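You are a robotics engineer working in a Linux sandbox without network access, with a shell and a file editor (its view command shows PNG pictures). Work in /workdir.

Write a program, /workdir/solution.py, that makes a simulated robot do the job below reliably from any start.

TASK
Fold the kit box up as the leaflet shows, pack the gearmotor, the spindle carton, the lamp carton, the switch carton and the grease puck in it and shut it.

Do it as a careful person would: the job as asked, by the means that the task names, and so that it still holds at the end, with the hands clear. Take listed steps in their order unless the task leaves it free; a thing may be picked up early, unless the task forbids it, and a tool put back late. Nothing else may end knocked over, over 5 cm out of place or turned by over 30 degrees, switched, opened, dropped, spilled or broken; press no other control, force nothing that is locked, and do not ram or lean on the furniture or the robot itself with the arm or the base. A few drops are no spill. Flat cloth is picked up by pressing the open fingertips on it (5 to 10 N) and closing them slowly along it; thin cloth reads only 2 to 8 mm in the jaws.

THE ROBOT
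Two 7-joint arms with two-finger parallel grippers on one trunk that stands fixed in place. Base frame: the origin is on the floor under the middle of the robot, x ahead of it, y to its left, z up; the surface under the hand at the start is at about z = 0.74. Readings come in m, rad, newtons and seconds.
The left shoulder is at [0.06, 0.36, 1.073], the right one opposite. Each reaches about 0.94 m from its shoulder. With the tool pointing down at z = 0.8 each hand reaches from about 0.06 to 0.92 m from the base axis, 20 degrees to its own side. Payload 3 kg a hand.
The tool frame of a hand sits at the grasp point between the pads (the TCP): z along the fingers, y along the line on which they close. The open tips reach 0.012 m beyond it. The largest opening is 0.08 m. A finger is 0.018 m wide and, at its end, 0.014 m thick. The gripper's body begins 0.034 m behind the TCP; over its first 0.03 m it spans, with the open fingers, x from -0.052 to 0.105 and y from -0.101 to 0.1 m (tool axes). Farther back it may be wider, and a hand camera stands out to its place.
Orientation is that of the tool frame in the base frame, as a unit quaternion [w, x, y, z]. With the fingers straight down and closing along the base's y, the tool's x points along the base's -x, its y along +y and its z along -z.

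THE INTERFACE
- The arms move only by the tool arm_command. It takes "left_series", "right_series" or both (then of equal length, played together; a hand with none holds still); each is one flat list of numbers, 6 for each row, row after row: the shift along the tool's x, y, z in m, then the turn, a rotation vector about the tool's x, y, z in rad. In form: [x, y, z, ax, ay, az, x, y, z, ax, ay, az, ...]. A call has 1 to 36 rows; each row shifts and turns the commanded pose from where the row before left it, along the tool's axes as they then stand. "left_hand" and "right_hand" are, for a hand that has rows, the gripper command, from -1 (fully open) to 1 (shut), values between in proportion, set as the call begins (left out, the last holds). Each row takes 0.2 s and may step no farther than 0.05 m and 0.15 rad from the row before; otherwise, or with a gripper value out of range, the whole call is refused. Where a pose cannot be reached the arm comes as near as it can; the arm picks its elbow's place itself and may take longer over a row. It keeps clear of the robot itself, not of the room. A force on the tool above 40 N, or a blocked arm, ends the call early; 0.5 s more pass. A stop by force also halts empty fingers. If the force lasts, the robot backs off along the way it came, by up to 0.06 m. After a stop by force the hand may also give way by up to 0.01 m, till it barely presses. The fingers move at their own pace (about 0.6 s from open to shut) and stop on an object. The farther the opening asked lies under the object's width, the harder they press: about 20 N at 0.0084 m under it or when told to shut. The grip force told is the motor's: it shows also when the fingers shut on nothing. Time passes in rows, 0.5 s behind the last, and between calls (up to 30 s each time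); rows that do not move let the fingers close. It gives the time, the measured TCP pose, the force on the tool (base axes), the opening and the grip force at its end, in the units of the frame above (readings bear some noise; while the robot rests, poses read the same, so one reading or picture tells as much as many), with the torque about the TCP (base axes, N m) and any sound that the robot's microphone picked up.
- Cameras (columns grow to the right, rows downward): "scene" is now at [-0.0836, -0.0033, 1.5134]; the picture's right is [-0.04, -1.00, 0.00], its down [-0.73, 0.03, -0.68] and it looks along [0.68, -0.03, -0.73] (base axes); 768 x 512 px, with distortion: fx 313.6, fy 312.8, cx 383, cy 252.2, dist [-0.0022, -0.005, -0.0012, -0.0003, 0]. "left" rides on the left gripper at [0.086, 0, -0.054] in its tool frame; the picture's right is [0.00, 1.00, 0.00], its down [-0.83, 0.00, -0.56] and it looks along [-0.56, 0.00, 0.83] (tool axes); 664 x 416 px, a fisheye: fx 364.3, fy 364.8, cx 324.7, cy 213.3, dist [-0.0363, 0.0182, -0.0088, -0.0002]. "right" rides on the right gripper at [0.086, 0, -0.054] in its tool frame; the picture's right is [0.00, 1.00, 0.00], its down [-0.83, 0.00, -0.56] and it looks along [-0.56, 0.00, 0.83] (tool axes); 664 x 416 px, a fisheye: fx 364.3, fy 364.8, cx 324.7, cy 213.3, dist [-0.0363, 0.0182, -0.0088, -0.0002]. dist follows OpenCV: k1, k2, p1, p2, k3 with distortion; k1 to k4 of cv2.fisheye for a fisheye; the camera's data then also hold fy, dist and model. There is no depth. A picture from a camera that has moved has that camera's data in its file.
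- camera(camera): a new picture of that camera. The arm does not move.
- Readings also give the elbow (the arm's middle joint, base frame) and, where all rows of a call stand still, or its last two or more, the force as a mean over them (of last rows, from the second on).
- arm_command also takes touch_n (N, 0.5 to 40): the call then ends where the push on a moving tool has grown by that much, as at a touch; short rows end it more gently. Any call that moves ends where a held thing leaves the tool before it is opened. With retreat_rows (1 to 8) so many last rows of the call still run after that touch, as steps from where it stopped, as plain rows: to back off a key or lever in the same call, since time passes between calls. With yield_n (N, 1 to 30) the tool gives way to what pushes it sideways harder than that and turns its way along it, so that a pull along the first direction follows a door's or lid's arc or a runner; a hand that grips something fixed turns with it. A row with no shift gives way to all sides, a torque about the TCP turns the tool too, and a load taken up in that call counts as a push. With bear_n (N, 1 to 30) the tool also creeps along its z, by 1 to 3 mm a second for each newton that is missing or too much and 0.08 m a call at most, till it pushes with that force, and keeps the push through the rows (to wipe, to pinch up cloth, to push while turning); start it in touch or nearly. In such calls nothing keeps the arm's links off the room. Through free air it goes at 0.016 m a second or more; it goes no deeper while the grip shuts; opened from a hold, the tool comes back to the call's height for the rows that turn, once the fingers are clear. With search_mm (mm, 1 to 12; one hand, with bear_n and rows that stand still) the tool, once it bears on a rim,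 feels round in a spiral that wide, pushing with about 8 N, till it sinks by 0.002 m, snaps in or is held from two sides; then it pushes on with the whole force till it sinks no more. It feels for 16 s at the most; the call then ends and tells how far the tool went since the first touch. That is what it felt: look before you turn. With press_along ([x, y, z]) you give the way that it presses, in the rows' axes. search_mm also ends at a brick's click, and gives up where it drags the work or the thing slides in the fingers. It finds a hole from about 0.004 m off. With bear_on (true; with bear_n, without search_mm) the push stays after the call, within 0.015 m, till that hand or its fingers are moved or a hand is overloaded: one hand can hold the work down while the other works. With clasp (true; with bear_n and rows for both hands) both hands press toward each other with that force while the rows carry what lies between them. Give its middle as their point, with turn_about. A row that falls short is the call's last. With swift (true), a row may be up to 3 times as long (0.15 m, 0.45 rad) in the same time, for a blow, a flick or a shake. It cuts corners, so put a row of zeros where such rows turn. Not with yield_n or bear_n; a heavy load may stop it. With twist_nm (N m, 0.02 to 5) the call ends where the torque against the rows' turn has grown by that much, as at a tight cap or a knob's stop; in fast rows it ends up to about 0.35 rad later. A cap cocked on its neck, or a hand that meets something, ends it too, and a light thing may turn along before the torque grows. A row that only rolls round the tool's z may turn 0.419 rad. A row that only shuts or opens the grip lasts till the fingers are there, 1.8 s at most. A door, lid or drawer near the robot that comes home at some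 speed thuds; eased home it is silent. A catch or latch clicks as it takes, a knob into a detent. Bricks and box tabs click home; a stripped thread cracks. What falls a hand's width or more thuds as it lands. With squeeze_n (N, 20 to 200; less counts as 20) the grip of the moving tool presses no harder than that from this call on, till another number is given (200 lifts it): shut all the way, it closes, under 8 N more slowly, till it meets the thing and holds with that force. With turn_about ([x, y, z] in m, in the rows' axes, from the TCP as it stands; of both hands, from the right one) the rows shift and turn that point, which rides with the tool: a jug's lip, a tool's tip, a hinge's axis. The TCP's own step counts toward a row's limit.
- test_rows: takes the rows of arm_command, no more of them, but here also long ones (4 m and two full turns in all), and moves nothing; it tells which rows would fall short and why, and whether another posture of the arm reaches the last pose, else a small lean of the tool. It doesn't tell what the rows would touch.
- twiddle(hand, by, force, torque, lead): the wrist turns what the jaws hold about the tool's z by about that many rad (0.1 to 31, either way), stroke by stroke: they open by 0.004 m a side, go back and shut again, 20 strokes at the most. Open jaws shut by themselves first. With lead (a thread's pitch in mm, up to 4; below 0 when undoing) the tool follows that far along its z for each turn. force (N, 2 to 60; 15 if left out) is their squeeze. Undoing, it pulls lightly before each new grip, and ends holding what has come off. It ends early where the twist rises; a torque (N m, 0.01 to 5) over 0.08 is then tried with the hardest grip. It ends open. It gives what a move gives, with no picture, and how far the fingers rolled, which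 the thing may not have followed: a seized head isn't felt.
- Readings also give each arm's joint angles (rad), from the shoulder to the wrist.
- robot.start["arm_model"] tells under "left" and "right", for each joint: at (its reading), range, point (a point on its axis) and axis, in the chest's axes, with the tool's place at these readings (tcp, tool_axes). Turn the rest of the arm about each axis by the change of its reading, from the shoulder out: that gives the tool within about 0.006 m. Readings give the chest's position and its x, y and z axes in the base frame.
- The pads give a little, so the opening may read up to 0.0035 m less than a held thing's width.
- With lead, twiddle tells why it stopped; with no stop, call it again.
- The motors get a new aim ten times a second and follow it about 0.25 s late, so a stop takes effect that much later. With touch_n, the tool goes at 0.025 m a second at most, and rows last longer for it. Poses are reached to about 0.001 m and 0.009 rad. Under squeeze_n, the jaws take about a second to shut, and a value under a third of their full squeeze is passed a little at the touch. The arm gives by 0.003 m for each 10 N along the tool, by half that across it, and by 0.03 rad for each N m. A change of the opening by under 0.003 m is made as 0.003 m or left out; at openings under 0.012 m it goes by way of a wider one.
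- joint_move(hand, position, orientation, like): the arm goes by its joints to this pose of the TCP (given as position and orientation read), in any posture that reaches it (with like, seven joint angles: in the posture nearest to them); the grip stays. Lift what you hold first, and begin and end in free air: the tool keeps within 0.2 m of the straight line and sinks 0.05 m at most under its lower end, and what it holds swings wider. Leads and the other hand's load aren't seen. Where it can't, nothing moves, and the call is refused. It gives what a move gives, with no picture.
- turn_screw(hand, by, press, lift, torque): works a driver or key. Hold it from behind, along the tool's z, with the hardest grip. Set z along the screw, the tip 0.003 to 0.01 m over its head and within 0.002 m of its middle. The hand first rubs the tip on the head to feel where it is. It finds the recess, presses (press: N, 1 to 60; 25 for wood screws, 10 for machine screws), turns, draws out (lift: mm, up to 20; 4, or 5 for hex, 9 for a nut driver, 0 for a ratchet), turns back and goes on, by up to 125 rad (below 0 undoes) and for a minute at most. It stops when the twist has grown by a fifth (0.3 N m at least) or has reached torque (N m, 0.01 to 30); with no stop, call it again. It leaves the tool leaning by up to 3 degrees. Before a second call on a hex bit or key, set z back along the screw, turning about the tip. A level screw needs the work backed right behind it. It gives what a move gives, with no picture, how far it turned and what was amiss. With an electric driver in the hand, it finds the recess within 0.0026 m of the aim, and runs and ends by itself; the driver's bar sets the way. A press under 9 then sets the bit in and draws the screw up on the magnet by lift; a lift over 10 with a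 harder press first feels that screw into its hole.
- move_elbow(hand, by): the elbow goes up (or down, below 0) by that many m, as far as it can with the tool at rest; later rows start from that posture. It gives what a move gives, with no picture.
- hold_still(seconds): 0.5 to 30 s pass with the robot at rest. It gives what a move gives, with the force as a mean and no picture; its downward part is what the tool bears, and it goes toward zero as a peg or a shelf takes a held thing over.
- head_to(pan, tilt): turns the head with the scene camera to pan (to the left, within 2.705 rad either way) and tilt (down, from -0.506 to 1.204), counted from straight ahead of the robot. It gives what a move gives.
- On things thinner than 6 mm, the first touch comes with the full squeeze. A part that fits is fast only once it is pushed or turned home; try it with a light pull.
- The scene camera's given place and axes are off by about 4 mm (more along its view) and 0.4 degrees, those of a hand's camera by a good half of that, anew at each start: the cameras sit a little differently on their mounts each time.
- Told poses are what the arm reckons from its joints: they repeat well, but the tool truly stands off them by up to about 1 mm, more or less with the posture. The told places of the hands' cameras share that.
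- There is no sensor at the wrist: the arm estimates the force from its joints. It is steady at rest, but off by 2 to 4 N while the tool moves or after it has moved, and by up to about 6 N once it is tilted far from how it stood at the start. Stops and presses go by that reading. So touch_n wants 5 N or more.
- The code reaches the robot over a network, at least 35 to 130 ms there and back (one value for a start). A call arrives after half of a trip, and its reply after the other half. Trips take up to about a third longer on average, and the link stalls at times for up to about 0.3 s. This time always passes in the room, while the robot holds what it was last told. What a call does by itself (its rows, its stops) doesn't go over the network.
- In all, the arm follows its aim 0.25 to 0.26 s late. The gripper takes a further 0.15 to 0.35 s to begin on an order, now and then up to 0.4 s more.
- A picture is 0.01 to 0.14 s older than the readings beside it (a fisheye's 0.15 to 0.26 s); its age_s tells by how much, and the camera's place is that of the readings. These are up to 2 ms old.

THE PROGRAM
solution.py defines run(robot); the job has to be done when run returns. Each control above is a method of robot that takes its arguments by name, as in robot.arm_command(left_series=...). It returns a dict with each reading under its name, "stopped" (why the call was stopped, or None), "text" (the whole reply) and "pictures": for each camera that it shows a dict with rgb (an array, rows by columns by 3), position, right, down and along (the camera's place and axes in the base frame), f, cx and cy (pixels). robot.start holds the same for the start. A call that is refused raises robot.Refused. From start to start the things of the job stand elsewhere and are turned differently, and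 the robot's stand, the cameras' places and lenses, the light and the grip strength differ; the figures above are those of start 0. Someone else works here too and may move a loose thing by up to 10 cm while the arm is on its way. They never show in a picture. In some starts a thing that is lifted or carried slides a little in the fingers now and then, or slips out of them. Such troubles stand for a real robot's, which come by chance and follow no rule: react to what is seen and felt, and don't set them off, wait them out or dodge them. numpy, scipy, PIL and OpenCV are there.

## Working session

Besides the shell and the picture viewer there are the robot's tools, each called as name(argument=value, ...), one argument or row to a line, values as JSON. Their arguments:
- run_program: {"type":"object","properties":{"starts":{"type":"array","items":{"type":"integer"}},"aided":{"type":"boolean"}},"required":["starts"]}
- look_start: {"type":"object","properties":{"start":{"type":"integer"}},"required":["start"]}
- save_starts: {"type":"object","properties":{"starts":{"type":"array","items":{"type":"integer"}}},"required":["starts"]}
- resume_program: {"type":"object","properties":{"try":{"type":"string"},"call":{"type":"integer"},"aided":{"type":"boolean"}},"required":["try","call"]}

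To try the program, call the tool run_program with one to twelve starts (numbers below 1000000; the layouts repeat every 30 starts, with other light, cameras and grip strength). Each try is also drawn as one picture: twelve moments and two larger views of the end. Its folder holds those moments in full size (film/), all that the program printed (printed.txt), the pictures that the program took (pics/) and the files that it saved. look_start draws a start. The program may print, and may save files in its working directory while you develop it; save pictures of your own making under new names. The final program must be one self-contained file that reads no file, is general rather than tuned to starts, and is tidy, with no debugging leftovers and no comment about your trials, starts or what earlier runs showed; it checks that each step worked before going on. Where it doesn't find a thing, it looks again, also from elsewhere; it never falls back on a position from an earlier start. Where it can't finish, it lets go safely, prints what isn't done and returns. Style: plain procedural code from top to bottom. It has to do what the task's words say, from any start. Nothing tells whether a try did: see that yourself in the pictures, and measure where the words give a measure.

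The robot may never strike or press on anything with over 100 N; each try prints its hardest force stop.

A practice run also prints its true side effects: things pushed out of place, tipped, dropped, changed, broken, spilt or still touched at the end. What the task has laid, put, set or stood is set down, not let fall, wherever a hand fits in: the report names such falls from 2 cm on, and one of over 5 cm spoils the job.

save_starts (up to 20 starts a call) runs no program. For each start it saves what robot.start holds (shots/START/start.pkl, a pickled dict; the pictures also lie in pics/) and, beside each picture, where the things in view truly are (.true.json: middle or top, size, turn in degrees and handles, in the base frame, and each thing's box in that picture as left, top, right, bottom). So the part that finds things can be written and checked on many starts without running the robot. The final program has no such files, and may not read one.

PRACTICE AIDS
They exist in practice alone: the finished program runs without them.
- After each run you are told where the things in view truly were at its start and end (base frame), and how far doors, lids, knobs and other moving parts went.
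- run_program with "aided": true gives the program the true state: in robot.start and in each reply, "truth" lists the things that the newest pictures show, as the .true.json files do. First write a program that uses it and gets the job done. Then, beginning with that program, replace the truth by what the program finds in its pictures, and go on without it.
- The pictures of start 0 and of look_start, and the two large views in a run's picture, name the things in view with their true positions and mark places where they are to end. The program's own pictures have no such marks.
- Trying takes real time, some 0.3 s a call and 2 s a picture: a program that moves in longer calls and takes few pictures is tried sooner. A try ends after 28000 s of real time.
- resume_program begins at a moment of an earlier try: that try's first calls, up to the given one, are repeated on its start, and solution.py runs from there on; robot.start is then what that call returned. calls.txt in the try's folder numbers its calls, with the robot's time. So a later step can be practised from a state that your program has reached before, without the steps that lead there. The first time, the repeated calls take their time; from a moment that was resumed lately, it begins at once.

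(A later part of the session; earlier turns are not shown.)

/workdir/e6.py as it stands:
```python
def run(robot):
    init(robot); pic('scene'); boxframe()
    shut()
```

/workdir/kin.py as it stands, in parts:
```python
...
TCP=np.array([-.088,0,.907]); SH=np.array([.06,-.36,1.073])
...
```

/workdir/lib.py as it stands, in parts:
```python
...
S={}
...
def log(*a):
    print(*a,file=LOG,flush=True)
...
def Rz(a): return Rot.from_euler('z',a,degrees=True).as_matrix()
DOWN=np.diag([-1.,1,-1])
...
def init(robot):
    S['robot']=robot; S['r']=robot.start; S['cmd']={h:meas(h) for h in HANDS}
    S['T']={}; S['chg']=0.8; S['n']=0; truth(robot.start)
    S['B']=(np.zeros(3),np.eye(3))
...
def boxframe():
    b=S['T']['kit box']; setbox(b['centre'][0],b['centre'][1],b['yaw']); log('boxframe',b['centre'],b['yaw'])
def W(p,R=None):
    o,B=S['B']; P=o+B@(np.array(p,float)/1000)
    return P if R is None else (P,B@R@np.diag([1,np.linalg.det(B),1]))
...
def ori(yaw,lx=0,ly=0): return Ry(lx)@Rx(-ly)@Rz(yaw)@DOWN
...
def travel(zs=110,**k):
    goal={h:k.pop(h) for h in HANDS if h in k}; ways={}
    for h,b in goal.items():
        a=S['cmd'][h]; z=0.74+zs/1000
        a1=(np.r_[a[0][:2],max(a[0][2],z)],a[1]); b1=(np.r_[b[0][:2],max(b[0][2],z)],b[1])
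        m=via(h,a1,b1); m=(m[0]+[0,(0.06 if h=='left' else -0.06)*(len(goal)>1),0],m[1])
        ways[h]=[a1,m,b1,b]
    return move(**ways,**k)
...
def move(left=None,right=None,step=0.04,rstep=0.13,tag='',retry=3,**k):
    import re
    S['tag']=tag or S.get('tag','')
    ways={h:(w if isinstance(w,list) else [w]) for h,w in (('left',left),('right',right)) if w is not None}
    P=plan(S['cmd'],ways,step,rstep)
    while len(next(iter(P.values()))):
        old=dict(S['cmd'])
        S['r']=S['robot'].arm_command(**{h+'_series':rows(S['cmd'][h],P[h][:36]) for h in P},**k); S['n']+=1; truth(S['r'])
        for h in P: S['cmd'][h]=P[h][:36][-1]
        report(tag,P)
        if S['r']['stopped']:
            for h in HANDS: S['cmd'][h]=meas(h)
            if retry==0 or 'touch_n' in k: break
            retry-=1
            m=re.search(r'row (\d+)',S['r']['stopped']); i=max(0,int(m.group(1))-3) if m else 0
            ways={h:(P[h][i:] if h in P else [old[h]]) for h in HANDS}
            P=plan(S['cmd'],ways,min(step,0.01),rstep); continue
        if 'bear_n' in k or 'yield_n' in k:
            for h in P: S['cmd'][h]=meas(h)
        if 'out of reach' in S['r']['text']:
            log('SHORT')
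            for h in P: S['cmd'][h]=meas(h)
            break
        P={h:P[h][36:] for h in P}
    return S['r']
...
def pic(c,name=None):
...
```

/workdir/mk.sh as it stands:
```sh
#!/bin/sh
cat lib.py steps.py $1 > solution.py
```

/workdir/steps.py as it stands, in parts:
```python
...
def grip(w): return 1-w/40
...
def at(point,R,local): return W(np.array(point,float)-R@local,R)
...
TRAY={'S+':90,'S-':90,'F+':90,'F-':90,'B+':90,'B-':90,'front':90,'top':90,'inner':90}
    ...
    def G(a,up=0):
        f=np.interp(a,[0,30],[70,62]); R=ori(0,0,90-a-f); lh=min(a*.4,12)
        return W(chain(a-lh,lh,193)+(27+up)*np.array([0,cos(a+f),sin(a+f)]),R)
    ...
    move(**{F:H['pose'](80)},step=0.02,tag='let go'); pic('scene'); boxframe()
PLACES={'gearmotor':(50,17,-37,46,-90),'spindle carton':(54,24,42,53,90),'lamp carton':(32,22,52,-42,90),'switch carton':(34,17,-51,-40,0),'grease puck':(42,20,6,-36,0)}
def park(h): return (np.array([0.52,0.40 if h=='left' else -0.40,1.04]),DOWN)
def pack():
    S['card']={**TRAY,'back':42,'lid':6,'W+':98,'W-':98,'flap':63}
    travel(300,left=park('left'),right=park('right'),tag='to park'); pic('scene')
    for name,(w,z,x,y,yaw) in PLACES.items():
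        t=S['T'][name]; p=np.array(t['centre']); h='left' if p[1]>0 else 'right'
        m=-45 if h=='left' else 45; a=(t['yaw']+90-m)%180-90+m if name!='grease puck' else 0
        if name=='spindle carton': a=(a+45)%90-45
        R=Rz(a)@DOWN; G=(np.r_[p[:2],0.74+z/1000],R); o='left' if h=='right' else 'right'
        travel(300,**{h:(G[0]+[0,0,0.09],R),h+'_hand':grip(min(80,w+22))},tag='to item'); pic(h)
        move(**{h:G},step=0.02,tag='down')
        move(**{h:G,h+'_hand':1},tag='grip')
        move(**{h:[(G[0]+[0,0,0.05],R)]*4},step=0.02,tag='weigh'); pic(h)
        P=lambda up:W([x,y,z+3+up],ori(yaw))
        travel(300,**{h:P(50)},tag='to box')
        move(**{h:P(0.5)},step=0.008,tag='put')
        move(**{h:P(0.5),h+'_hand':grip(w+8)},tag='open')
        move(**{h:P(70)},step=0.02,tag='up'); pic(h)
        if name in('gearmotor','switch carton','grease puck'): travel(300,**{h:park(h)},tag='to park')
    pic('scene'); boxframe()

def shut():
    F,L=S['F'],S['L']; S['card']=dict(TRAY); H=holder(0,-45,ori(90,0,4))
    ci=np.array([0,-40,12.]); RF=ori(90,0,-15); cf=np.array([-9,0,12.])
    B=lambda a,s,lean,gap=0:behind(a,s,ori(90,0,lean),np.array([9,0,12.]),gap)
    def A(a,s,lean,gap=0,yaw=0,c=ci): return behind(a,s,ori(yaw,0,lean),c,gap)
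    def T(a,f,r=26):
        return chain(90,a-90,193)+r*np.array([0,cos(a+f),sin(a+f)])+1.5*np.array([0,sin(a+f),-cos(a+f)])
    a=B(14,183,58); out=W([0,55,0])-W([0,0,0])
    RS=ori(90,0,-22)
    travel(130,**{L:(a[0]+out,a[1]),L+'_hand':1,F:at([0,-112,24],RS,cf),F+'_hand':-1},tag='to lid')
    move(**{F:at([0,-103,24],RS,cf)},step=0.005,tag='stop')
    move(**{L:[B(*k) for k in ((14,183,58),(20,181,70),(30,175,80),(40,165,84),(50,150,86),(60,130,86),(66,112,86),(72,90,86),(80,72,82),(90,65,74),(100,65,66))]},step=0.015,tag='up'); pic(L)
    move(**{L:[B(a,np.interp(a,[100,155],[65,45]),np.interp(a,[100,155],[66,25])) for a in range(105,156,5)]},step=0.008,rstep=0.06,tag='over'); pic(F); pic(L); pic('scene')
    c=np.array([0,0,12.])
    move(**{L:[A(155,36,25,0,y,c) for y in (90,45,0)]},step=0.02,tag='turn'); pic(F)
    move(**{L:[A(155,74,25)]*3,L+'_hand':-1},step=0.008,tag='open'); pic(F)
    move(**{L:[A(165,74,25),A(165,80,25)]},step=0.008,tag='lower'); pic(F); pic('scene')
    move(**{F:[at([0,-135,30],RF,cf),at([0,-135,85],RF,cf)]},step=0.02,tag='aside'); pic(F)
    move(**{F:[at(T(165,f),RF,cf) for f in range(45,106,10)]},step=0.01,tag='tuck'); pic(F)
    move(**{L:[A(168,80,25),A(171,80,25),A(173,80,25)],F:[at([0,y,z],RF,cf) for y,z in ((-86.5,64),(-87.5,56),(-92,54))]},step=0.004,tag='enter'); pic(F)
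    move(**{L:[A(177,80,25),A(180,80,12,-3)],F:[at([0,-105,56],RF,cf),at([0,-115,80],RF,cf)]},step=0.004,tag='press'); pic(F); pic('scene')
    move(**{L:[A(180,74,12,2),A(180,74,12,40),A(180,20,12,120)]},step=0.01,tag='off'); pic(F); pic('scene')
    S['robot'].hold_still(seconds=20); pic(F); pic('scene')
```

View /workdir/v/a.png

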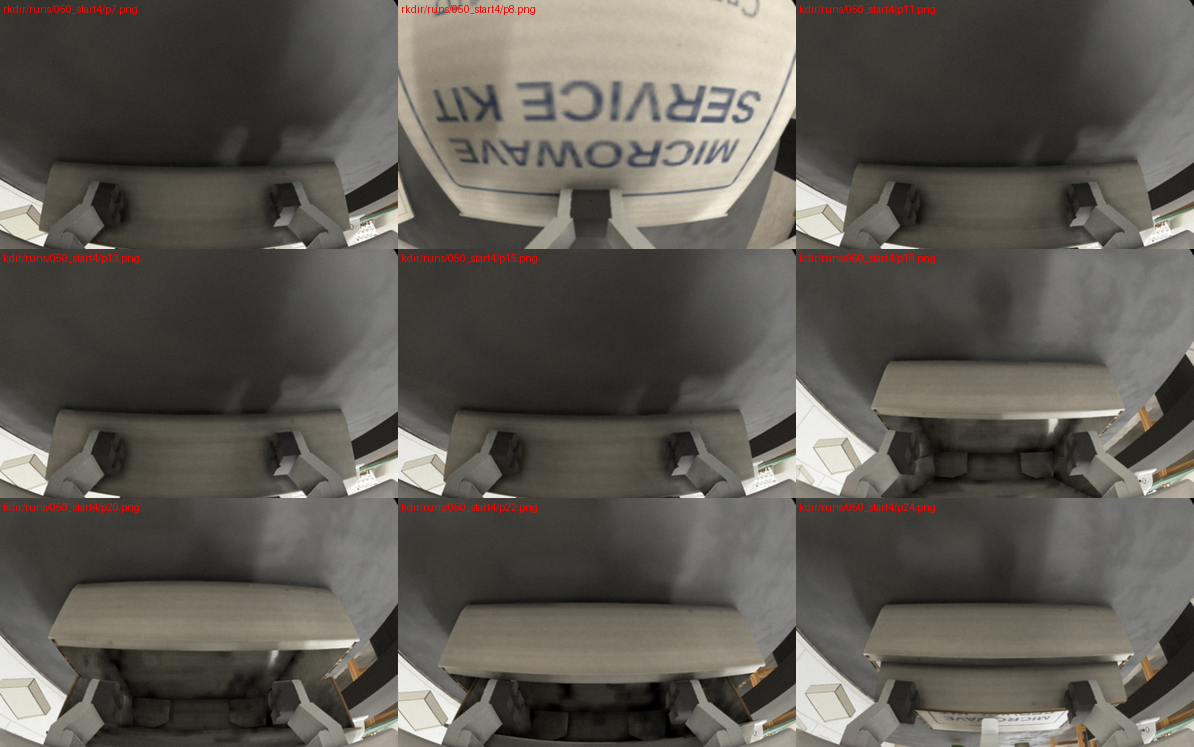

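```bash
cd /workdir
python3 - <<'E'
s=open('steps.py').read()
s=s.replace('''    move(**{L:[B(a,np.interp(a,[100,155],[65,45]),np.interp(a,[100,155],[66,25])) for a in range(105,156,5)]},step=0.008,rstep=0.06,tag='over'); pic(F); pic(L); pic('scene')
''','''    O=lambda a:B(a,np.interp(a,[100,155],[65,45]),np.interp(a,[100,155],[66,25]))
    move(**{L:[O(a) for a in range(105,141,5)]},step=0.008,rstep=0.06,tag='over'); pic(F)
    move(**{F:[at([0,-170,30],RS,cf),at([0,-170,85],RF,cf)]},step=0.02,tag='aside'); pic(F)
    move(**{L:[O(a) for a in range(145,156,5)]},step=0.008,rstep=0.06,tag='over'); pic(F)
''').replace('''    move(**{F:[at([0,-135,30],RF,cf),at([0,-135,85],RF,cf)]},step=0.02,tag='aside'); pic(F)
''','')
a=s.index("def pack()"); b=s.index("def shut()")
s=s[:a]+'''def pack():
    S['card']={**TRAY,'back':20,'lid':1,'W+':98,'W-':98,'flap':63}
    travel(170,left=park('left'),right=park('right'),tag='to park'); pic('scene')
    for name,(w,z,x,y,yaw) in PLACES.items():
        for k in range(2):
            t=S['T'][name]; p=np.array(t['centre']); h='left' if p[1]>0 else 'right'
            m=-45 if h=='left' else 45; a=(t['yaw']+90-m)%180-90+m if name!='grease puck' else 0
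            if name=='spindle carton': a=(a+45)%90-45
            R=Rz(a)@DOWN; G=(np.r_[p[:2],0.74+z/1000],R)
            travel(110+90*(1-k),**{h:(G[0]+[0,0,0.09],R),h+'_hand':grip(min(80,w+22))},tag='to item'); pic(h)
            if np.linalg.norm(np.array(S['T'][name]['centre'])-p)<0.002: break
        move(**{h:G},step=0.02,tag='down')
        move(**{h:G,h+'_hand':grip(w-4) if 'carton' in name else 1},tag='grip'); log('force',S['r'][h+'_gripper_force'])
        move(**{h:[(G[0]+[0,0,0.05],R)]*4},step=0.02,tag='weigh'); pic(h)
        P=lambda up:W([x,y,z+3+up],ori(yaw))
        travel(150,**{h:P(50)},tag='to box')
        move(**{h:P(0.5)},step=0.008,tag='put')
        move(**{h:P(0.5),h+'_hand':grip(w+8)},tag='open')
        move(**{h:P(70)},step=0.02,tag='up'); pic(h)
        if name in('gearmotor','switch carton','grease puck'): travel(170,**{h:park(h)},tag='to park')
    pic('scene'); boxframe()

'''+s[b:]
open('steps.py','w').write(s)
open('e6.py','w').write("def run(robot):\n    init(robot); pic('scene'); boxframe()\n    move(left=(S['cmd']['left'][0]+[0,0.03,0.12],S['cmd']['left'][1]))\n    pack()\n    shut()\n")
E
./mk.sh e6.py; J=048_start4:22 python3 fake.py 4 0.587 -0.111 3
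```

```text
25 open aa 354 ha 325 hh 999 tab 61 lim 65 q6 73 card -1 err 0 BAD
36 open aa 433 ha 419 hh 999 tab 59 lim 65 q6 68 card -2 err 0 BAD
calls 93 time 153
```

```bash
cd /workdir && sed -i "s/(54,24,42,53,90)/(54,24,39,53,90)/; s/(32,22,52,-42,90)/(32,22,49,-42,90)/; s/(42,20,6,-36,0)/(42,20,4,-36,0)/" steps.py && ./mk.sh e6.py; J=048_start4:22 python3 fake.py 4 0.587 -0.111 3
```

```text
25 open aa 353 ha 325 hh 999 tab 61 lim 65 q6 72 card 0 err 0 BAD
36 open aa 434 ha 419 hh 999 tab 59 lim 65 q6 67 card 0 err 0 BAD
calls 93 time 153
```

resume_program(
  try="048_start4",
  call=206,
  aided=true,
)

```text
start 4: the program ran to its end; ended at 521 s after 95 calls; force stops 0; side effects: kit motor was dropped, not set down; picture: runs/051_start4/film.png
truly, at the start (base frame, m): kit box middle [0.568, -0.111, 0.741], turned 3.0 degrees; gearmotor middle [0.458, 0.394, 0.756], turned -148.0 degrees; kit box inside top [0.568, -0.11, 0.743], turned 3.0 degrees; spindle carton middle [0.526, -0.386, 0.757], turned -97.0 degrees; lamp carton middle [0.575, -0.473, 0.756], turned -122.0 degrees; switch carton middle [0.801, -0.406, 0.751], turned 125.0 degrees; grease puck middle [0.662, 0.34, 0.755], turned 50.0 degrees; kit box left front ear middle [0.453, -0.244, 0.741], turned to -0.0 degrees (shut 90.0, open 0.0); kit box inner wall middle [0.576, -0.291, 0.741], turned to 0.0 degrees (shut 90.0, open 0.0); kit box wall top middle [0.575, -0.264, 0.741], turned to 0.0 degrees (shut 90.0, open 0.0); kit box front wall middle [0.574, -0.237, 0.741], turned to -0.0 degrees (shut 90.0, open 0.0); kit box left back ear middle [0.441, 0.008, 0.741], turned to 0.0 degrees (shut 90.0, open 0.0); kit box left lid wing middle [0.445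, 0.133, 0.741], turned to 0.0 degrees (shut 90.0, open 0.0); kit box left side middle [0.447, -0.117, 0.741], turned to 0.0 degrees (shut 90.0, open 0.0); kit box back wall middle [0.562, 0.014, 0.741], turned to -0.0 degrees (shut 90.0, open 0.0); kit box lid middle [0.556, 0.135, 0.741], turned to 0.0 degrees (shut 90.0, open 0.0)
truly, at the end (base frame, m): kit box middle [0.726, -0.422, 0.778], turned 14.0 degrees; kit box inside top [0.726, -0.42, 0.779], turned 14.0 degrees; spindle carton middle [0.613, -0.028, 0.757], turned 27.0 degrees; lamp carton middle [0.574, -0.547, 0.756], turned -123.0 degrees; switch carton middle [0.84, -0.472, 0.751], turned 112.0 degrees; grease puck middle [0.596, -0.164, 0.758], turned 59.0 degrees; kit box front wall middle [0.748, -0.506, 0.838], turned to 89.4 degrees (shut 90.0, open 0.0); kit box inner wall middle [0.746, -0.499, 0.836], turned to 90.7 degrees (shut 90.0, open 0.0); kit box wall top middle [0.745, -0.494, 0.859], turned to 88.5 degrees (shut 90.0, open 0.0); kit box left front ear middle [0.681, -0.519, 0.837], turned to 89.6 degrees (shut 90.0, open 0.0); kit box right front ear middle [0.812, -0.486, 0.837], turned to 89.6 degrees (shut 90.0, open 0.0); kit box back wall middle [0.697, -0.307, 0.742], turned to 21.4 degrees (shut 90.0, open 0.0); kit box left back ear middle [0.634, -0.342, 0.765], turned to 88.9 degrees (shut 90.0, open 0.0); kit box right back ear middle [0.769, -0.306, 0.765], turned to 87.2 degrees (shut 90.0, open 0.0); kit box left side middle [0.63, -0.437, 0.801], turned to 89.2 degrees (shut 90.0, open 0.0); kit box right side middle [0.818, -0.39, 0.801], turned to 89.2 degrees (shut 90.0, open 0.0)
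truly, parts that move: kit box left front ear turns from 90 (shut) to 0 (open) degrees: -0 at the start, -0 to 89.6 on the way, 89.6 at the end; kit box inner wall turns from 90 (shut) to 0 (open) degrees: 0 at the start, 0 to 90.7 on the way, 90.7 at the end; kit box wall top turns from 90 (shut) to 0 (open) degrees: 0 at the start, 0 to 89.5 on the way, 88.5 at the end; kit box front wall turns from 90 (shut) to 0 (open) degrees: -0 at the start, -0 to 89.4 on the way, 89.4 at the end; kit box left back ear turns from 90 (shut) to 0 (open) degrees: 0 at the start, 0 to 89.4 on the way, 88.9 at the end; kit box left lid wing turns from 90 (shut) to 0 (open) degrees: 0 at the start, 0 to 97.6 on the way, 97.5 at the end; kit box left side turns from 90 (shut) to 0 (open) degrees: 0 at the start, 0 to 89.2 on the way, 89.2 at the end; kit box back wall turns from 90 (shut) to 0 (open) degrees: -0 at the start, -0 to 30.1 on the way, 21.4 at the end
```

```bash
cd /workdir && cut -c1-230 runs/051_start4/log.txt | head -40
```

```text
[1] pic scene: LF=63, WT=90, IW=90, FW=89, L=2, LS=89, RS=89, LLW=98, RLW=99, LBE=89 box [ 587. -111.  741.] yaw 3.0 tilt 0
boxframe [0.587, -0.111, 0.741] 3.0
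[2]  t=349.5 l: p=[  0.4 373.9 244.7] e=[ 0.2 -0.1  0.8] a=0.3 F=[ 0 -2 -3] w=0.0 
[3] to park t=353.9 l: p=[-40.  514.1 301.1] e=[0.1 0.3 1.1] a=0.6 F=[0 1 0] w=0.0 r: p=[ -82.8 -284.7  299.3] e=[-0.8  0.4 -0.7] a=0.5 F=[2 1 1] w=0.0 
[4] pic scene:  box [0. 0. 1.] yaw 3.0 tilt 0
[5] to item t=357.7 l: p=[-102.8  510.1  107.5] e=[-0.5 -1.   0.5] a=0.4 F=[0 0 0] w=72.3 
[6] pic left: BW=30 box [0. 0. 1.] yaw 3.0 tilt 0
[7] down t=359.9 l: p=[-103.2  510.4   17.4] e=[-0.8 -0.7  0.4] a=0.2 F=[1 0 0] w=72.3 
[8] grip t=361.6 l: p=[-103.2  510.5   17.4] e=[-0.8 -0.6  0.4] a=0.3 F=[1 0 0] w=48.8 
force 39.8
[9] weigh t=363.5 l: p=[-103.8  510.5   67.6] e=[-1.4 -0.5  0.6] a=0.3 F=[ 0  1 -1] w=48.8 
[10] pic left:  box [0. 0. 1.] yaw 3.0 tilt 0
[11] to box t=365.3 l: p=[-95.6 457.4 150.3] e=[-58.6 411.4  80.3] a=105.4 F=[ 0  0 -1] w=26.1 STOP stopped in row 5 (left hand): the held thing left the tool; the commanded pose is now the  heard: thud
[12] to box t=373.1 l: p=[-62.6 220.  149.2] e=[-1.1 -0.4 -0.8] a=0.4 F=[ 0  0 -2] w=0.0 r: p=[ -82.3 -285.3  299.7] e=[-0.3 -0.2 -0.3] a=0.3 F=[2 1 0] w=0.0 
[13] to box t=379.1 l: p=[-38.1  45.4  69.4] e=[-1.1 -0.6 -0.6] a=0.3 F=[ 1 -1  0] w=0.0 r: p=[ -82.2 -285.3  299.7] e=[-0.2 -0.2 -0.3] a=0.3 F=[2 2 1] w=0.0 
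[14] put t=381.3 l: p=[-38.1  45.7  19.9] e=[-1.1 -0.3 -0.6] a=0.3 F=[-1 -1  0] w=0.0 
[15] open t=382.7 l: p=[-38.   45.7  20. ] e=[-1.  -0.3 -0.5] a=0.3 F=[-1 -1  0] w=58.4 
[16] up t=384.1 l: p=[-38.1  45.9  89.4] e=[-1.1 -0.1 -0.6] a=0.3 F=[ 0  0 -1] w=58.4 
[17] pic left: L=-0, BW=22, RBE=87 box [ 124.  -309.9   15. ] yaw 16.0 tilt 8
[18] to park t=388.7 l: p=[-39.7 513.6 300. ] e=[ 0.5 -0.2  0. ] a=0.3 F=[ 1  0 -1] w=58.4 
[19] to item t=391.7 r: p=[ -75.6 -271.1  114.3] e=[-0.3  0.3  0.3] a=0.3 F=[1 0 1] w=75.6 
[20] pic right:  box [ 124.  -309.9   15. ] yaw 16.0 tilt 8
[21] down t=393.6 r: p=[ -75.7 -271.6   24. ] e=[-0.4 -0.2  0. ] a=0.3 F=[1 0 2] w=75.6 
[22] grip t=395.0 r: p=[ -75.9 -272.    23.8] e=[-0.6 -0.6 -0.2] a=0.3 F=[2 0 0] w=52.8 
force 15.7
[23] weigh t=396.9 r: p=[ -75.9 -271.5   73.7] e=[-0.6 -0.1 -0.3] a=0.3 F=[1 1 0] w=52.8 
[24] pic right:  box [ 124.  -309.9   15. ] yaw 16.0 tilt 8
[25] to box t=401.4 r: p=[39.  52.7 76.9] e=[ 0.  -0.3 -0.1] a=0.3 F=[0 0 1] w=52.8 
[26] put t=403.4 r: p=[39.  52.7 27.2] e=[ 0.  -0.3 -0.3] a=0.4 F=[1 0 4] w=52.8 
[27] open t=404.7 r: p=[39.1 52.6 27.4] e=[ 0.1 -0.4 -0.1] a=0.3 F=[1 0 3] w=61.7 
[28] up t=406.2 r: p=[39.5 53.  96.2] e=[ 0.5  0.  -0.8] a=0.3 F=[ 2 -1  1] w=61.7 
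[29] pic right: LF=22, BW=21 box [ 126.1 -327.    36. ] yaw 16.0 tilt 20
[30] to item t=410.7 r: p=[ -31.4 -360.8  111.8] e=[-0.5  0.  -0.2] a=0.3 F=[1 0 2] w=53.8 
[31] pic right: LFE=90 box [ 126.1 -327.    36. ] yaw 16.0 tilt 20
[32] down t=412.6 r: p=[ -31.5 -360.5   21.7] e=[-0.6  0.3 -0.3] a=0.2 F=[1 1 2] w=53.8 
[33] grip t=413.9 r: p=[ -32.5 -360.3   21.7] e=[-1.6  0.6 -0.3] a=0.2 F=[1 0 0] w=27.7 
force 0.1
[34] weigh t=415.7 r: p=[ -31.9 -361.    71.9] e=[-1.  -0.1 -0.1] a=0.3 F=[0 1 1] w=27.7 
[35] pic right: BW=22 box [ 126.8 -332.1   17. ] yaw 16.0 tilt 9
[36] to box t=419.5 r: p=[ 48.5 -41.7  74.6] e=[-0.5  0.3 -0.4] a=0.1 F=[0 1 1] w=27.7 
```

View /workdir/runs/051_start4/film.png

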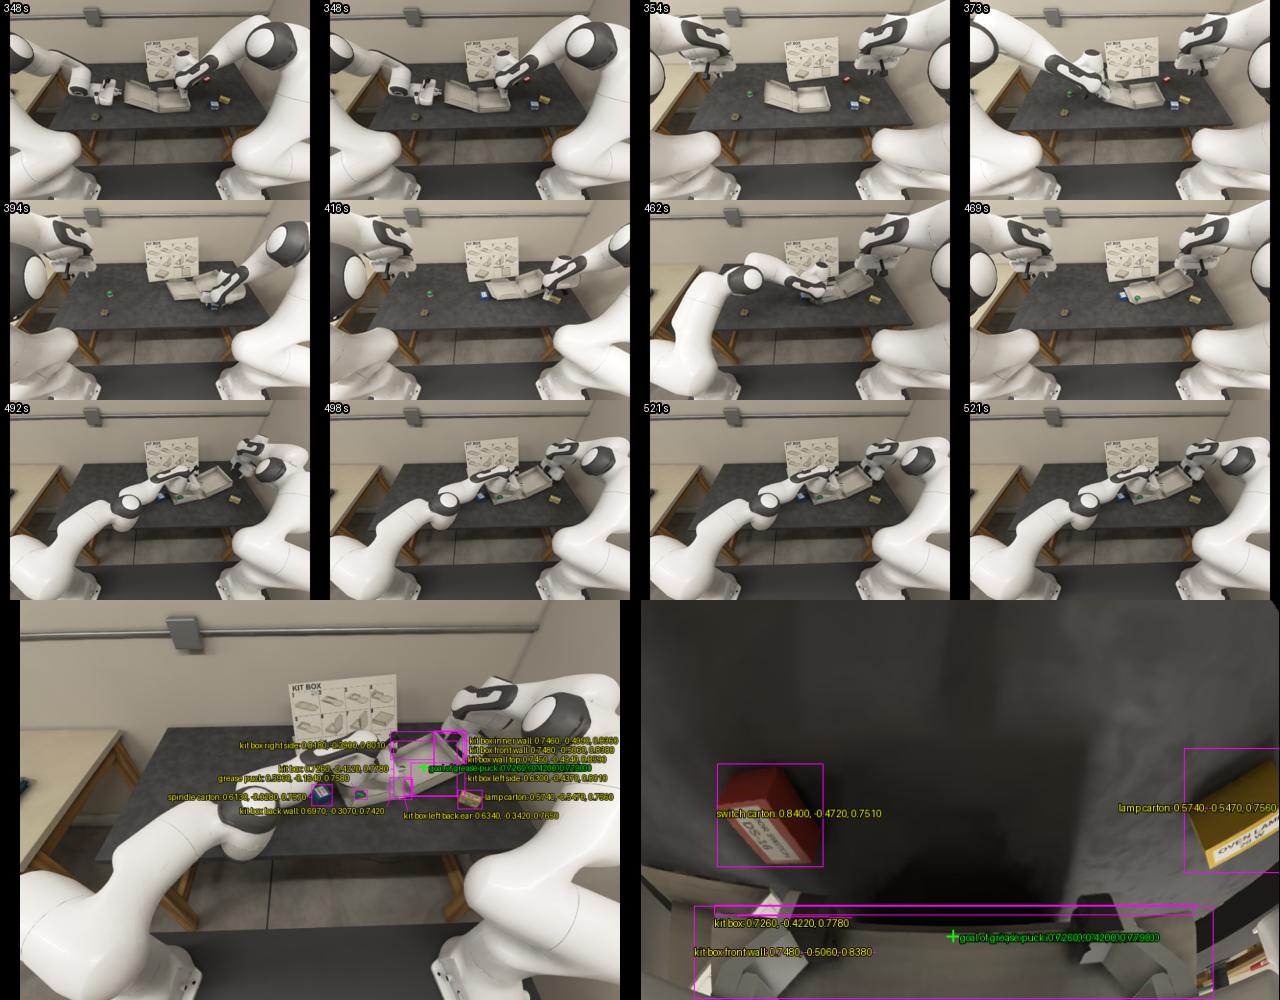

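```bash
cd /workdir
python3 - <<'E'
s=open('lib.py').read()
s=s.replace("if retry==0 or 'touch_n' in k: break","if retry==0 or 'touch_n' in k or 'left the tool' in S['r']['stopped']: break")
open('lib.py','w').write(s)
s=open('steps.py').read()
a=s.index("def pack()"); b=s.index("def shut()")
s=s[:a]+'''def pack():
    S['card']={**TRAY,'back':30,'lid':2,'W+':98,'W-':98,'flap':63}
    travel(210,left=park('left'),right=park('right'),tag='to park'); pic('scene')
    for name,(w,z,x,y,yaw) in PLACES.items():
      for attempt in range(3):
        for k in range(3):
            t=S['T'][name]; p=np.array(t['centre']); h='left' if p[1]>0 else 'right'; zs=210 if h==S['L'] else 110
            m=-45 if h=='left' else 45; a=(t['yaw']+90-m)%180-90+m if name!='grease puck' else 0
            if name=='spindle carton': a=(a+45)%90-45
            R=Rz(a)@DOWN; G=(np.r_[p[:2],0.74+z/1000],R); log(t)
            travel(zs if k==0 else 110,**{h:(G[0]+[0,0,0.09],R),h+'_hand':grip(min(80,w+22))},tag='to item'); pic(h)
            if np.linalg.norm(np.array(S['T'][name]['centre'])-p)<0.002: break
        move(**{h:G},step=0.02,tag='down')
        move(**{h:G,h+'_hand':grip(w-3) if 'carton' in name else 1},tag='grip'); log('force',S['r'][h+'_gripper_force'])
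        P=lambda up:W([x,y,z+3+up],ori(yaw))
        if travel(zs,**{h:P(50)},tag='to box')['stopped']: pic('scene'); pic(h); continue
        move(**{h:P(0.5)},step=0.008,tag='put')
        move(**{h:P(0.5),h+'_hand':grip(w+8)},tag='open')
        move(**{h:P(70)},step=0.02,tag='up'); pic(h)
        if name in('gearmotor','switch carton','grease puck'): travel(210,**{h:park(h)},tag='to park')
        break
    pic('scene'); boxframe()

'''+s[b:]
s=s.replace("travel(130,**{L:(a[0]+out,a[1]),L+'_hand':1,F:at(","travel(210,**{L:(a[0]+out,a[1]),L+'_hand':1,F:at(")
open('steps.py','w').write(s)
E
./mk.sh e6.py; J=048_start4:22 python3 fake.py 4 0.587 -0.111 3
```

```text
21 open aa 353 ha 325 hh 999 tab 61 lim 65 q6 73 card 0 err 0 BAD
30 open aa 434 ha 419 hh 999 tab 59 lim 65 q6 68 card 0 err 0 BAD
calls 83 time 144
```

resume_program(
  try="048_start4",
  call=206,
  aided=true,
)

```text
start 4: the program ran to its end; ended at 532 s after 92 calls; force stops 12, the hardest at 45 N; side effects: none; picture: runs/052_start4/film.png
truly, at the start (base frame, m): kit box middle [0.568, -0.111, 0.741], turned 3.0 degrees; gearmotor middle [0.458, 0.394, 0.756], turned -148.0 degrees; kit box inside top [0.568, -0.11, 0.743], turned 3.0 degrees; spindle carton middle [0.526, -0.386, 0.757], turned -97.0 degrees; lamp carton middle [0.575, -0.473, 0.756], turned -122.0 degrees; switch carton middle [0.801, -0.406, 0.751], turned 125.0 degrees; grease puck middle [0.662, 0.34, 0.755], turned 50.0 degrees; kit box left front ear middle [0.453, -0.244, 0.741], turned to -0.0 degrees (shut 90.0, open 0.0); kit box inner wall middle [0.576, -0.291, 0.741], turned to 0.0 degrees (shut 90.0, open 0.0); kit box wall top middle [0.575, -0.264, 0.741], turned to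 0.0 degrees (shut 90.0, open 0.0); kit box front wall middle [0.574, -0.237, 0.741], turned to -0.0 degrees (shut 90.0, open 0.0); kit box left back ear middle [0.441, 0.008, 0.741], turned to 0.0 degrees (shut 90.0, open 0.0); kit box left lid wing middle [0.445, 0.133, 0.741], turned to 0.0 degrees (shut 90.0, open 0.0); kit box left side middle [0.447, -0.117, 0.741], turned to 0.0 degrees (shut 90.0, open 0.0); kit box back wall middle [0.562, 0.014, 0.741], turned to -0.0 degrees (shut 90.0, open 0.0); kit box lid middle [0.556, 0.135, 0.741], turned to 0.0 degrees (shut 90.0, open 0.0)
truly, at the end (base frame, m): kit box middle [0.57, -0.126, 0.741], turned 2.0 degrees; lamp carton middle [0.574, -0.547, 0.756], turned -123.0 degrees; kit box wall top middle [0.573, -0.225, 0.79], turned to 89.4 degrees (shut 90.0, open 0.0); kit box lid flap middle [0.573, -0.216, 0.782], turned to 89.3 degrees (shut 90.0, open 0.0); kit box front wall middle [0.573, -0.228, 0.766], turned to 89.4 degrees (shut 90.0, open 0.0); kit box inner wall middle [0.573, -0.221, 0.766], turned to 89.7 degrees (shut 90.0, open 0.0); kit box lid middle [0.57, -0.119, 0.795], turned to 89.3 degrees (shut 90.0, open 0.0); kit box right lid wing middle [0.66, -0.121, 0.777], turned to 97.0 degrees (shut 90.0, open 0.0); kit box right side middle [0.667, -0.123, 0.766], turned to 89.2 degrees (shut 90.0, open 0.0); kit box back wall middle [0.567, -0.023, 0.766], turned to 87.1 degrees (shut 90.0, open 0.0); kit box left lid wing middle [0.48, -0.126, 0.777], turned to 95.5 degrees (shut 90.0, open 0.0); kit box left side middle [0.473, -0.129, 0.766], turned to 89.2 degrees (shut 90.0, open 0.0); leaflet middle [0.925, -0.134, 0.873], turned -81.0 degrees
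truly, parts that move: kit box left front ear turns from 90 (shut) to 0 (open) degrees: -0 at the start, -0 to 89.6 on the way, 89.6 at the end; kit box inner wall turns from 90 (shut) to 0 (open) degrees: 0 at the start, 0 to 89.7 on the way, 89.7 at the end; kit box wall top turns from 90 (shut) to 0 (open) degrees: 0 at the start, 0 to 89.5 on the way, 89.4 at the end; kit box front wall turns from 90 (shut) to 0 (open) degrees: -0 at the start, -0 to 89.4 on the way, 89.4 at the end; kit box left back ear turns from 90 (shut) to 0 (open) degrees: 0 at the start, 0 to 90.1 on the way, 89.7 at the end; kit box left lid wing turns from 90 (shut) to 0 (open) degrees: 0 at the start, 0 to 97.6 on the way, 95.5 at the end; kit box left side turns from 90 (shut) to 0 (open) degrees: 0 at the start, 0 to 89.2 on the way, 89.2 at the end; kit box back wall turns from 90 (shut) to 0 (open) degrees: -0 at the start, -0 to 90.5 on the way, 87.1 at the end
```

```bash
cd /workdir && cut -c1-215 runs/052_start4/log.txt | grep -v "^{" | sed 's/ a=[0-9.]*//g; s/ t=[0-9.]*//' | tail -88
```

```text
[9] to box l: p=[-35.8  45.3  72. ] e=[ 1.2 -0.7  2. ] F=[ 0  0 -1] w=48.8 
[10] put l: p=[-35.7  45.8  21.8] e=[ 1.3 -0.2  1.3] F=[ 0  1 -1] w=48.8 
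[11] open l: p=[-35.6  45.9  21.9] e=[ 1.4 -0.1  1.4] F=[0 1 0] w=58.7 
[12] up l: p=[-35.7  45.8  91.9] e=[ 1.3 -0.2  1.9] F=[0 0 0] w=58.7 
[13] pic left: RBE=88, LFE=90 box [0. 0. 1.] yaw 3.0 tilt 0
[14] to park l: p=[-39.8 514.6 300.6] e=[0.3 0.8 0.6] F=[ 0 -1 -1] w=58.7 
[15] to item r: p=[ -76.  -271.5  113.4] e=[-0.7 -0.1 -0.6] F=[3 1 1] w=75.6 
[16] pic right:  box [0. 0. 1.] yaw 3.0 tilt 0
[17] down r: p=[ -75.1 -271.8   23.4] e=[ 0.2 -0.4 -0.6] F=[0 1 1] w=75.6 
[18] grip r: p=[ -75.1 -271.8   23.6] e=[ 0.2 -0.4 -0.4] F=[1 2 1] w=53.1 
force 11.4
[19] to box r: p=[39.2 53.3 76.7] e=[ 0.2  0.3 -0.3] F=[4 0 0] w=53.1 
[20] put r: p=[39.4 52.9 27.2] e=[ 0.4 -0.1 -0.3] F=[1 0 1] w=53.1 
[21] open r: p=[39.5 52.8 27.2] e=[ 0.5 -0.2 -0.3] F=[2 1 1] w=62.0 
[22] up r: p=[38.7 52.5 97. ] e=[-0.3 -0.5  0. ] F=[2 1 1] w=62.0 
[23] pic right: RFE=90 box [0. 0. 1.] yaw 3.0 tilt 0
[24] to item r: p=[ -31.9 -361.3  112.5] e=[-0.9 -0.5  0.5] F=[ 2 -1  2] w=54.1 
[25] pic right:  box [0. 0. 1.] yaw 3.0 tilt 0
[26] down r: p=[ -31.2 -361.1   22.3] e=[-0.3 -0.2  0.3] F=[ 1 -1  3] w=54.1 
[27] grip r: p=[ -31.3 -361.1   22.2] e=[-0.4 -0.2  0.2] F=[1 0 3] w=29.0 
force 0.0
[28] to box r: p=[ 49.4 -42.   75.3] e=[ 0.4 -0.   0.3] F=[0 1 2] w=29.0 
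[29] put r: p=[ 49.2 -42.6  25. ] e=[ 0.2 -0.6 -0.5] F=[1 3 1] w=29.0 
[30] open r: p=[ 49.2 -42.7  25.1] e=[ 0.2 -0.7 -0.4] F=[1 3 1] w=40.3 
[31] up r: p=[ 48.5 -43.2  94.6] e=[-0.5 -1.2 -0.4] F=[3 2 0] w=40.3 
[32] pic right:  box [0. 0. 1.] yaw 3.0 tilt 0
[33] to item r: p=[ 197.8 -307.   107.8] e=[-0.5 -1.2  0.8] F=[2 1 1] w=56.1 
[34] pic right:  box [0. 0. 1.] yaw 3.0 tilt 0
[35] down r: p=[ 198.2 -306.5   18.1] e=[-0.  -0.7  1.1] F=[2 0 1] w=56.1 
[36] grip r: p=[ 198.  -306.6   17.7] e=[-0.2 -0.8  0.7] F=[ 2 -1  0] w=33.7 
force 15.4
[37] to box r: p=[-51.5 -40.2  69.2] e=[-0.5 -0.2 -0.8] F=[2 0 0] w=33.7 
[38] put r: p=[-49.8 -40.3  24.5] e=[ 1.2 -0.3  4. ] F=[ 0 -3 16] w=33.7 
[39] open r: p=[-50.1 -39.8  24.5] e=[0.9 0.2 4. ] F=[1 0 2] w=41.6 
[40] up r: p=[-51.5 -40.   88.9] e=[-0.5  0.  -1.1] F=[2 0 2] w=41.6 
[41] pic right:  box [0. 0. 1.] yaw 3.0 tilt 0
[42] to park r: p=[ -83.9 -284.9  299.6] e=[-1.9  0.2 -0.4] F=[1 1 1] w=41.6 
[43] to item l: p=[ 98.6 446.8 110.7] e=[0.1 0.3 0.7] F=[ 1  0 -1] w=63.7 
[44] pic left:  box [0. 0. 1.] yaw 3.0 tilt 0
[45] down l: p=[ 97.9 446.1  21.6] e=[-0.6 -0.4  1.6] F=[-1  1  0] w=63.7 
[46] grip l: p=[ 98.  447.1  20.6] e=[-0.5  0.6  0.6] F=[ 0  1 -1] w=40.3 
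force 39.8
[47] to box l: p=[  5.1 -36.   75.3] e=[ 1.1 -0.   2.3] F=[ 0  1 -1] w=40.3 
[48] put l: p=[  5.2 -35.7  25.8] e=[1.2 0.3 2.3] F=[0 0 0] w=40.3 
[49] open l: p=[  5.  -35.7  25.9] e=[1.  0.3 2.4] F=[0 0 0] w=50.2 
[50] up l: p=[  5.  -36.   95.1] e=[ 1.  -0.   2.1] F=[ 0  0 -1] w=50.2 
[51] pic left:  box [0. 0. 1.] yaw 3.0 tilt 0
[52] to park l: p=[-39.6 513.9 301. ] e=[0.6 0.1 1. ] F=[0 0 0] w=50.2 
[53] pic scene:  box [0. 0. 1.] yaw 3.0 tilt 0
boxframe [0.587, -0.111, 0.741] 3.0
[54] to lid l: p=[  0.  396.2  48.8] e=[ 0.  -0.9  1.2] F=[-1 -2 -1] w=0.0 r: p=[  -0.8 -125.3   30.9] e=[-0.8 -0.5 -0.9] F=[1 1 1] w=79.5 
[55] stop r: p=[  -0.3 -116.7   30.7] e=[-0.3 -0.9 -1.1] F=[ 4  0 -1] w=79.5 
[56] up l: p=[  1.5 110.3 112.1] e=[ 1.5 -0.2  1.9] F=[-2 -1 -2] w=0.0 
[57] pic left: L=8, BW=90, RBE=90 box [0.1 1.  1. ] yaw 3.0 tilt 0
[58] over l: p=[ 1.6 77.9 90.5] e=[ 1.6 -0.2  3. ] F=[0 0 1] w=0.0 
[59] pic right: L=48 box [0.1 1.  1. ] yaw 3.0 tilt 0
[60] aside r: p=[  -0.5 -182.1   93.9] e=[-0.5 -0.3 -0.4] F=[1 1 0] w=79.5 
[61] pic right:  box [0.1 1.  1. ] yaw 3.0 tilt 0
[62] over l: p=[ 1.8 74.1 79.6] e=[ 1.8 -0.5  2.7] F=[ 0 -1  1] w=0.0 
[63] pic right: L=62 box [0. 0. 1.] yaw 3.0 tilt 0
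[64] turn l: p=[ 0.9 74.1 79.2] e=[ 0.9 -0.5  2.3] F=[ 2 -1  1] w=0.0 
[65] pic right: L=59 box [-8.4 -6.6  1. ] yaw 3.0 tilt 0
[66] open l: p=[ 0.9 75.8 78. ] e=[ 0.9 -0.6  1.9] F=[ 0 -1  0] w=79.9 
[67] pic right: L=48 box [ -9.  -37.6   1. ] yaw 1.0 tilt 0
[68] lower l: p=[ 1.3 65.5 67.7] e=[ 1.3 -0.4  2.1] F=[ 1  0 -1] w=79.9 
[69] pic right: L=58 box [-10.2 -42.5   1. ] yaw 1.0 tilt 0
[70] pic scene:  box [-10.2 -42.5   1. ] yaw 1.0 tilt 0
[71] tuck r: p=[   5.2 -116.2   92.6] e=[  5.2 -18.    9.9] F=[ 4 -3  2] w=79.9 STOP stopped in row 13 (right hand): the force on the tool passed its limit at 41 N (the readin 
[72] tuck l: p=[ 6.2 77.4 71.5] e=[ 6.2 11.4  5.9] F=[-2  2  1] w=79.9 r: p=[   5.7 -118.4   90.8] e=[  5.7 -20.1   8.1] F=[3 0 1] w=79.5 STOP stopped in row 4 (right hand): the force on the tool
[73] tuck l: p=[ 5.5 77.6 71.8] e=[ 5.5 11.7  6.2] F=[-4  2  2] w=79.9 r: p=[   5.1 -116.6   90.3] e=[  5.1 -18.4   7.6] F=[ 3 -3  1] w=79.9 STOP stopped in row 4 (right hand): the force on the t
[74] tuck l: p=[ 5.7 77.1 72.3] e=[ 5.7 11.2  6.7] F=[-1  4  0] w=79.5 r: p=[   5.6 -117.1   89.8] e=[  5.6 -18.8   7.1] F=[ 2 -2  2] w=79.5 STOP stopped in row 4 (right hand): the force on the t
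[75] pic right: BW=84, LF=68, L=66, RLW=98, LLW=96 box [ -7.3 -24.7   1. ] yaw 1.0 tilt 0
[76] enter l: p=[ 5.7 77.  70.2] e=[ 5.7 13.4 15.5] F=[-3  3  2] w=79.9 r: p=[   6.7 -117.6   81.6] e=[  6.7 -13.8  18.3] F=[ 3 -4  1] w=79.5 STOP stopped in row 8 (right hand): the force on the 
[77] enter l: p=[ 7.1 76.3 70.6] e=[ 7.1 12.7 15.9] F=[-1  2  1] w=79.9 r: p=[   7.5 -118.3   80.5] e=[  7.5 -14.5  17.2] F=[ 2 -4 -1] w=79.5 STOP stopped in row 7 (right hand): the force on the 
[78] enter l: p=[ 7.2 77.  70.5] e=[ 7.2 13.4 15.8] F=[0 2 0] w=79.9 r: p=[   6.1 -117.4   78.3] e=[  6.1 -13.6  15. ] F=[ 4 -4  0] w=79.5 STOP stopped in row 8 (right hand): the force on the too
[79] enter l: p=[ 7.9 76.9 70.5] e=[ 7.9 13.3 15.8] F=[0 1 1] w=79.9 r: p=[   6.4 -116.    77.8] e=[  6.4 -12.2  14.5] F=[ 3 -2  0] w=79.5 STOP stopped in row 8 (right hand): the force on the too
[80] pic right: BW=85, LF=64, L=69 box [ -9.9 -16.5   1. ] yaw 1.0 tilt 0
[81] press l: p=[ 5.4 68.2 67.7] e=[ 5.4  5.1 16.3] F=[-1  1  1] w=79.9 r: p=[   3.5 -128.3   65.1] e=[  3.5  -1.5 -24.2] F=[0 0 1] w=79.9 STOP stopped in row 9 (left hand): the force on the too
[82] press l: p=[ 5.8 68.3 66.7] e=[ 5.8  5.2 15.3] F=[ 0 -2 -1] w=79.9 r: p=[   2.4 -128.3   63.5] e=[  2.4  -1.5 -25.8] F=[ 0  0 -1] w=79.5 STOP stopped in row 6 (left hand): the force on the 
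[83] press l: p=[ 5.7 67.5 68.2] e=[ 5.7  4.4 16.8] F=[ 0 -2  0] w=79.9 r: p=[   2.6 -126.2   64.1] e=[  2.6   0.6 -25.2] F=[ 1  1 -1] w=79.5 STOP stopped in row 7 (left hand): the force on the 
[84] press l: p=[ 6.7 69.  66.7] e=[ 6.7  5.9 15.3] F=[-2 -1  4] w=79.9 r: p=[  -1.2 -122.5   64.1] e=[ -1.2   4.3 -25.2] F=[ 3 -1  1] w=79.5 STOP stopped in row 8 (left hand): the force on the 
[85] pic right: LF=76, BW=87, L=73 box [-13.8 -15.3   1. ] yaw 1.0 tilt 0
[86] pic scene:  box [-13.8 -15.3   1. ] yaw 1.0 tilt 0
[87] off l: p=[  0.3 122.3 173.2] e=[ 0.3 -0.9 -1.2] F=[ 0  0 -1] w=79.9 
[88] pic right: LF=89, L=89 box [-17.8 -14.1   1. ] yaw 2.0 tilt 0
[89] pic scene:  box [-17.8 -14.1   1. ] yaw 2.0 tilt 0
[90] pic right:  box [-17.8 -14.1   1. ] yaw 2.0 tilt 0
[91] pic scene:  box [-17.8 -14.1   1. ] yaw 2.0 tilt 0
```

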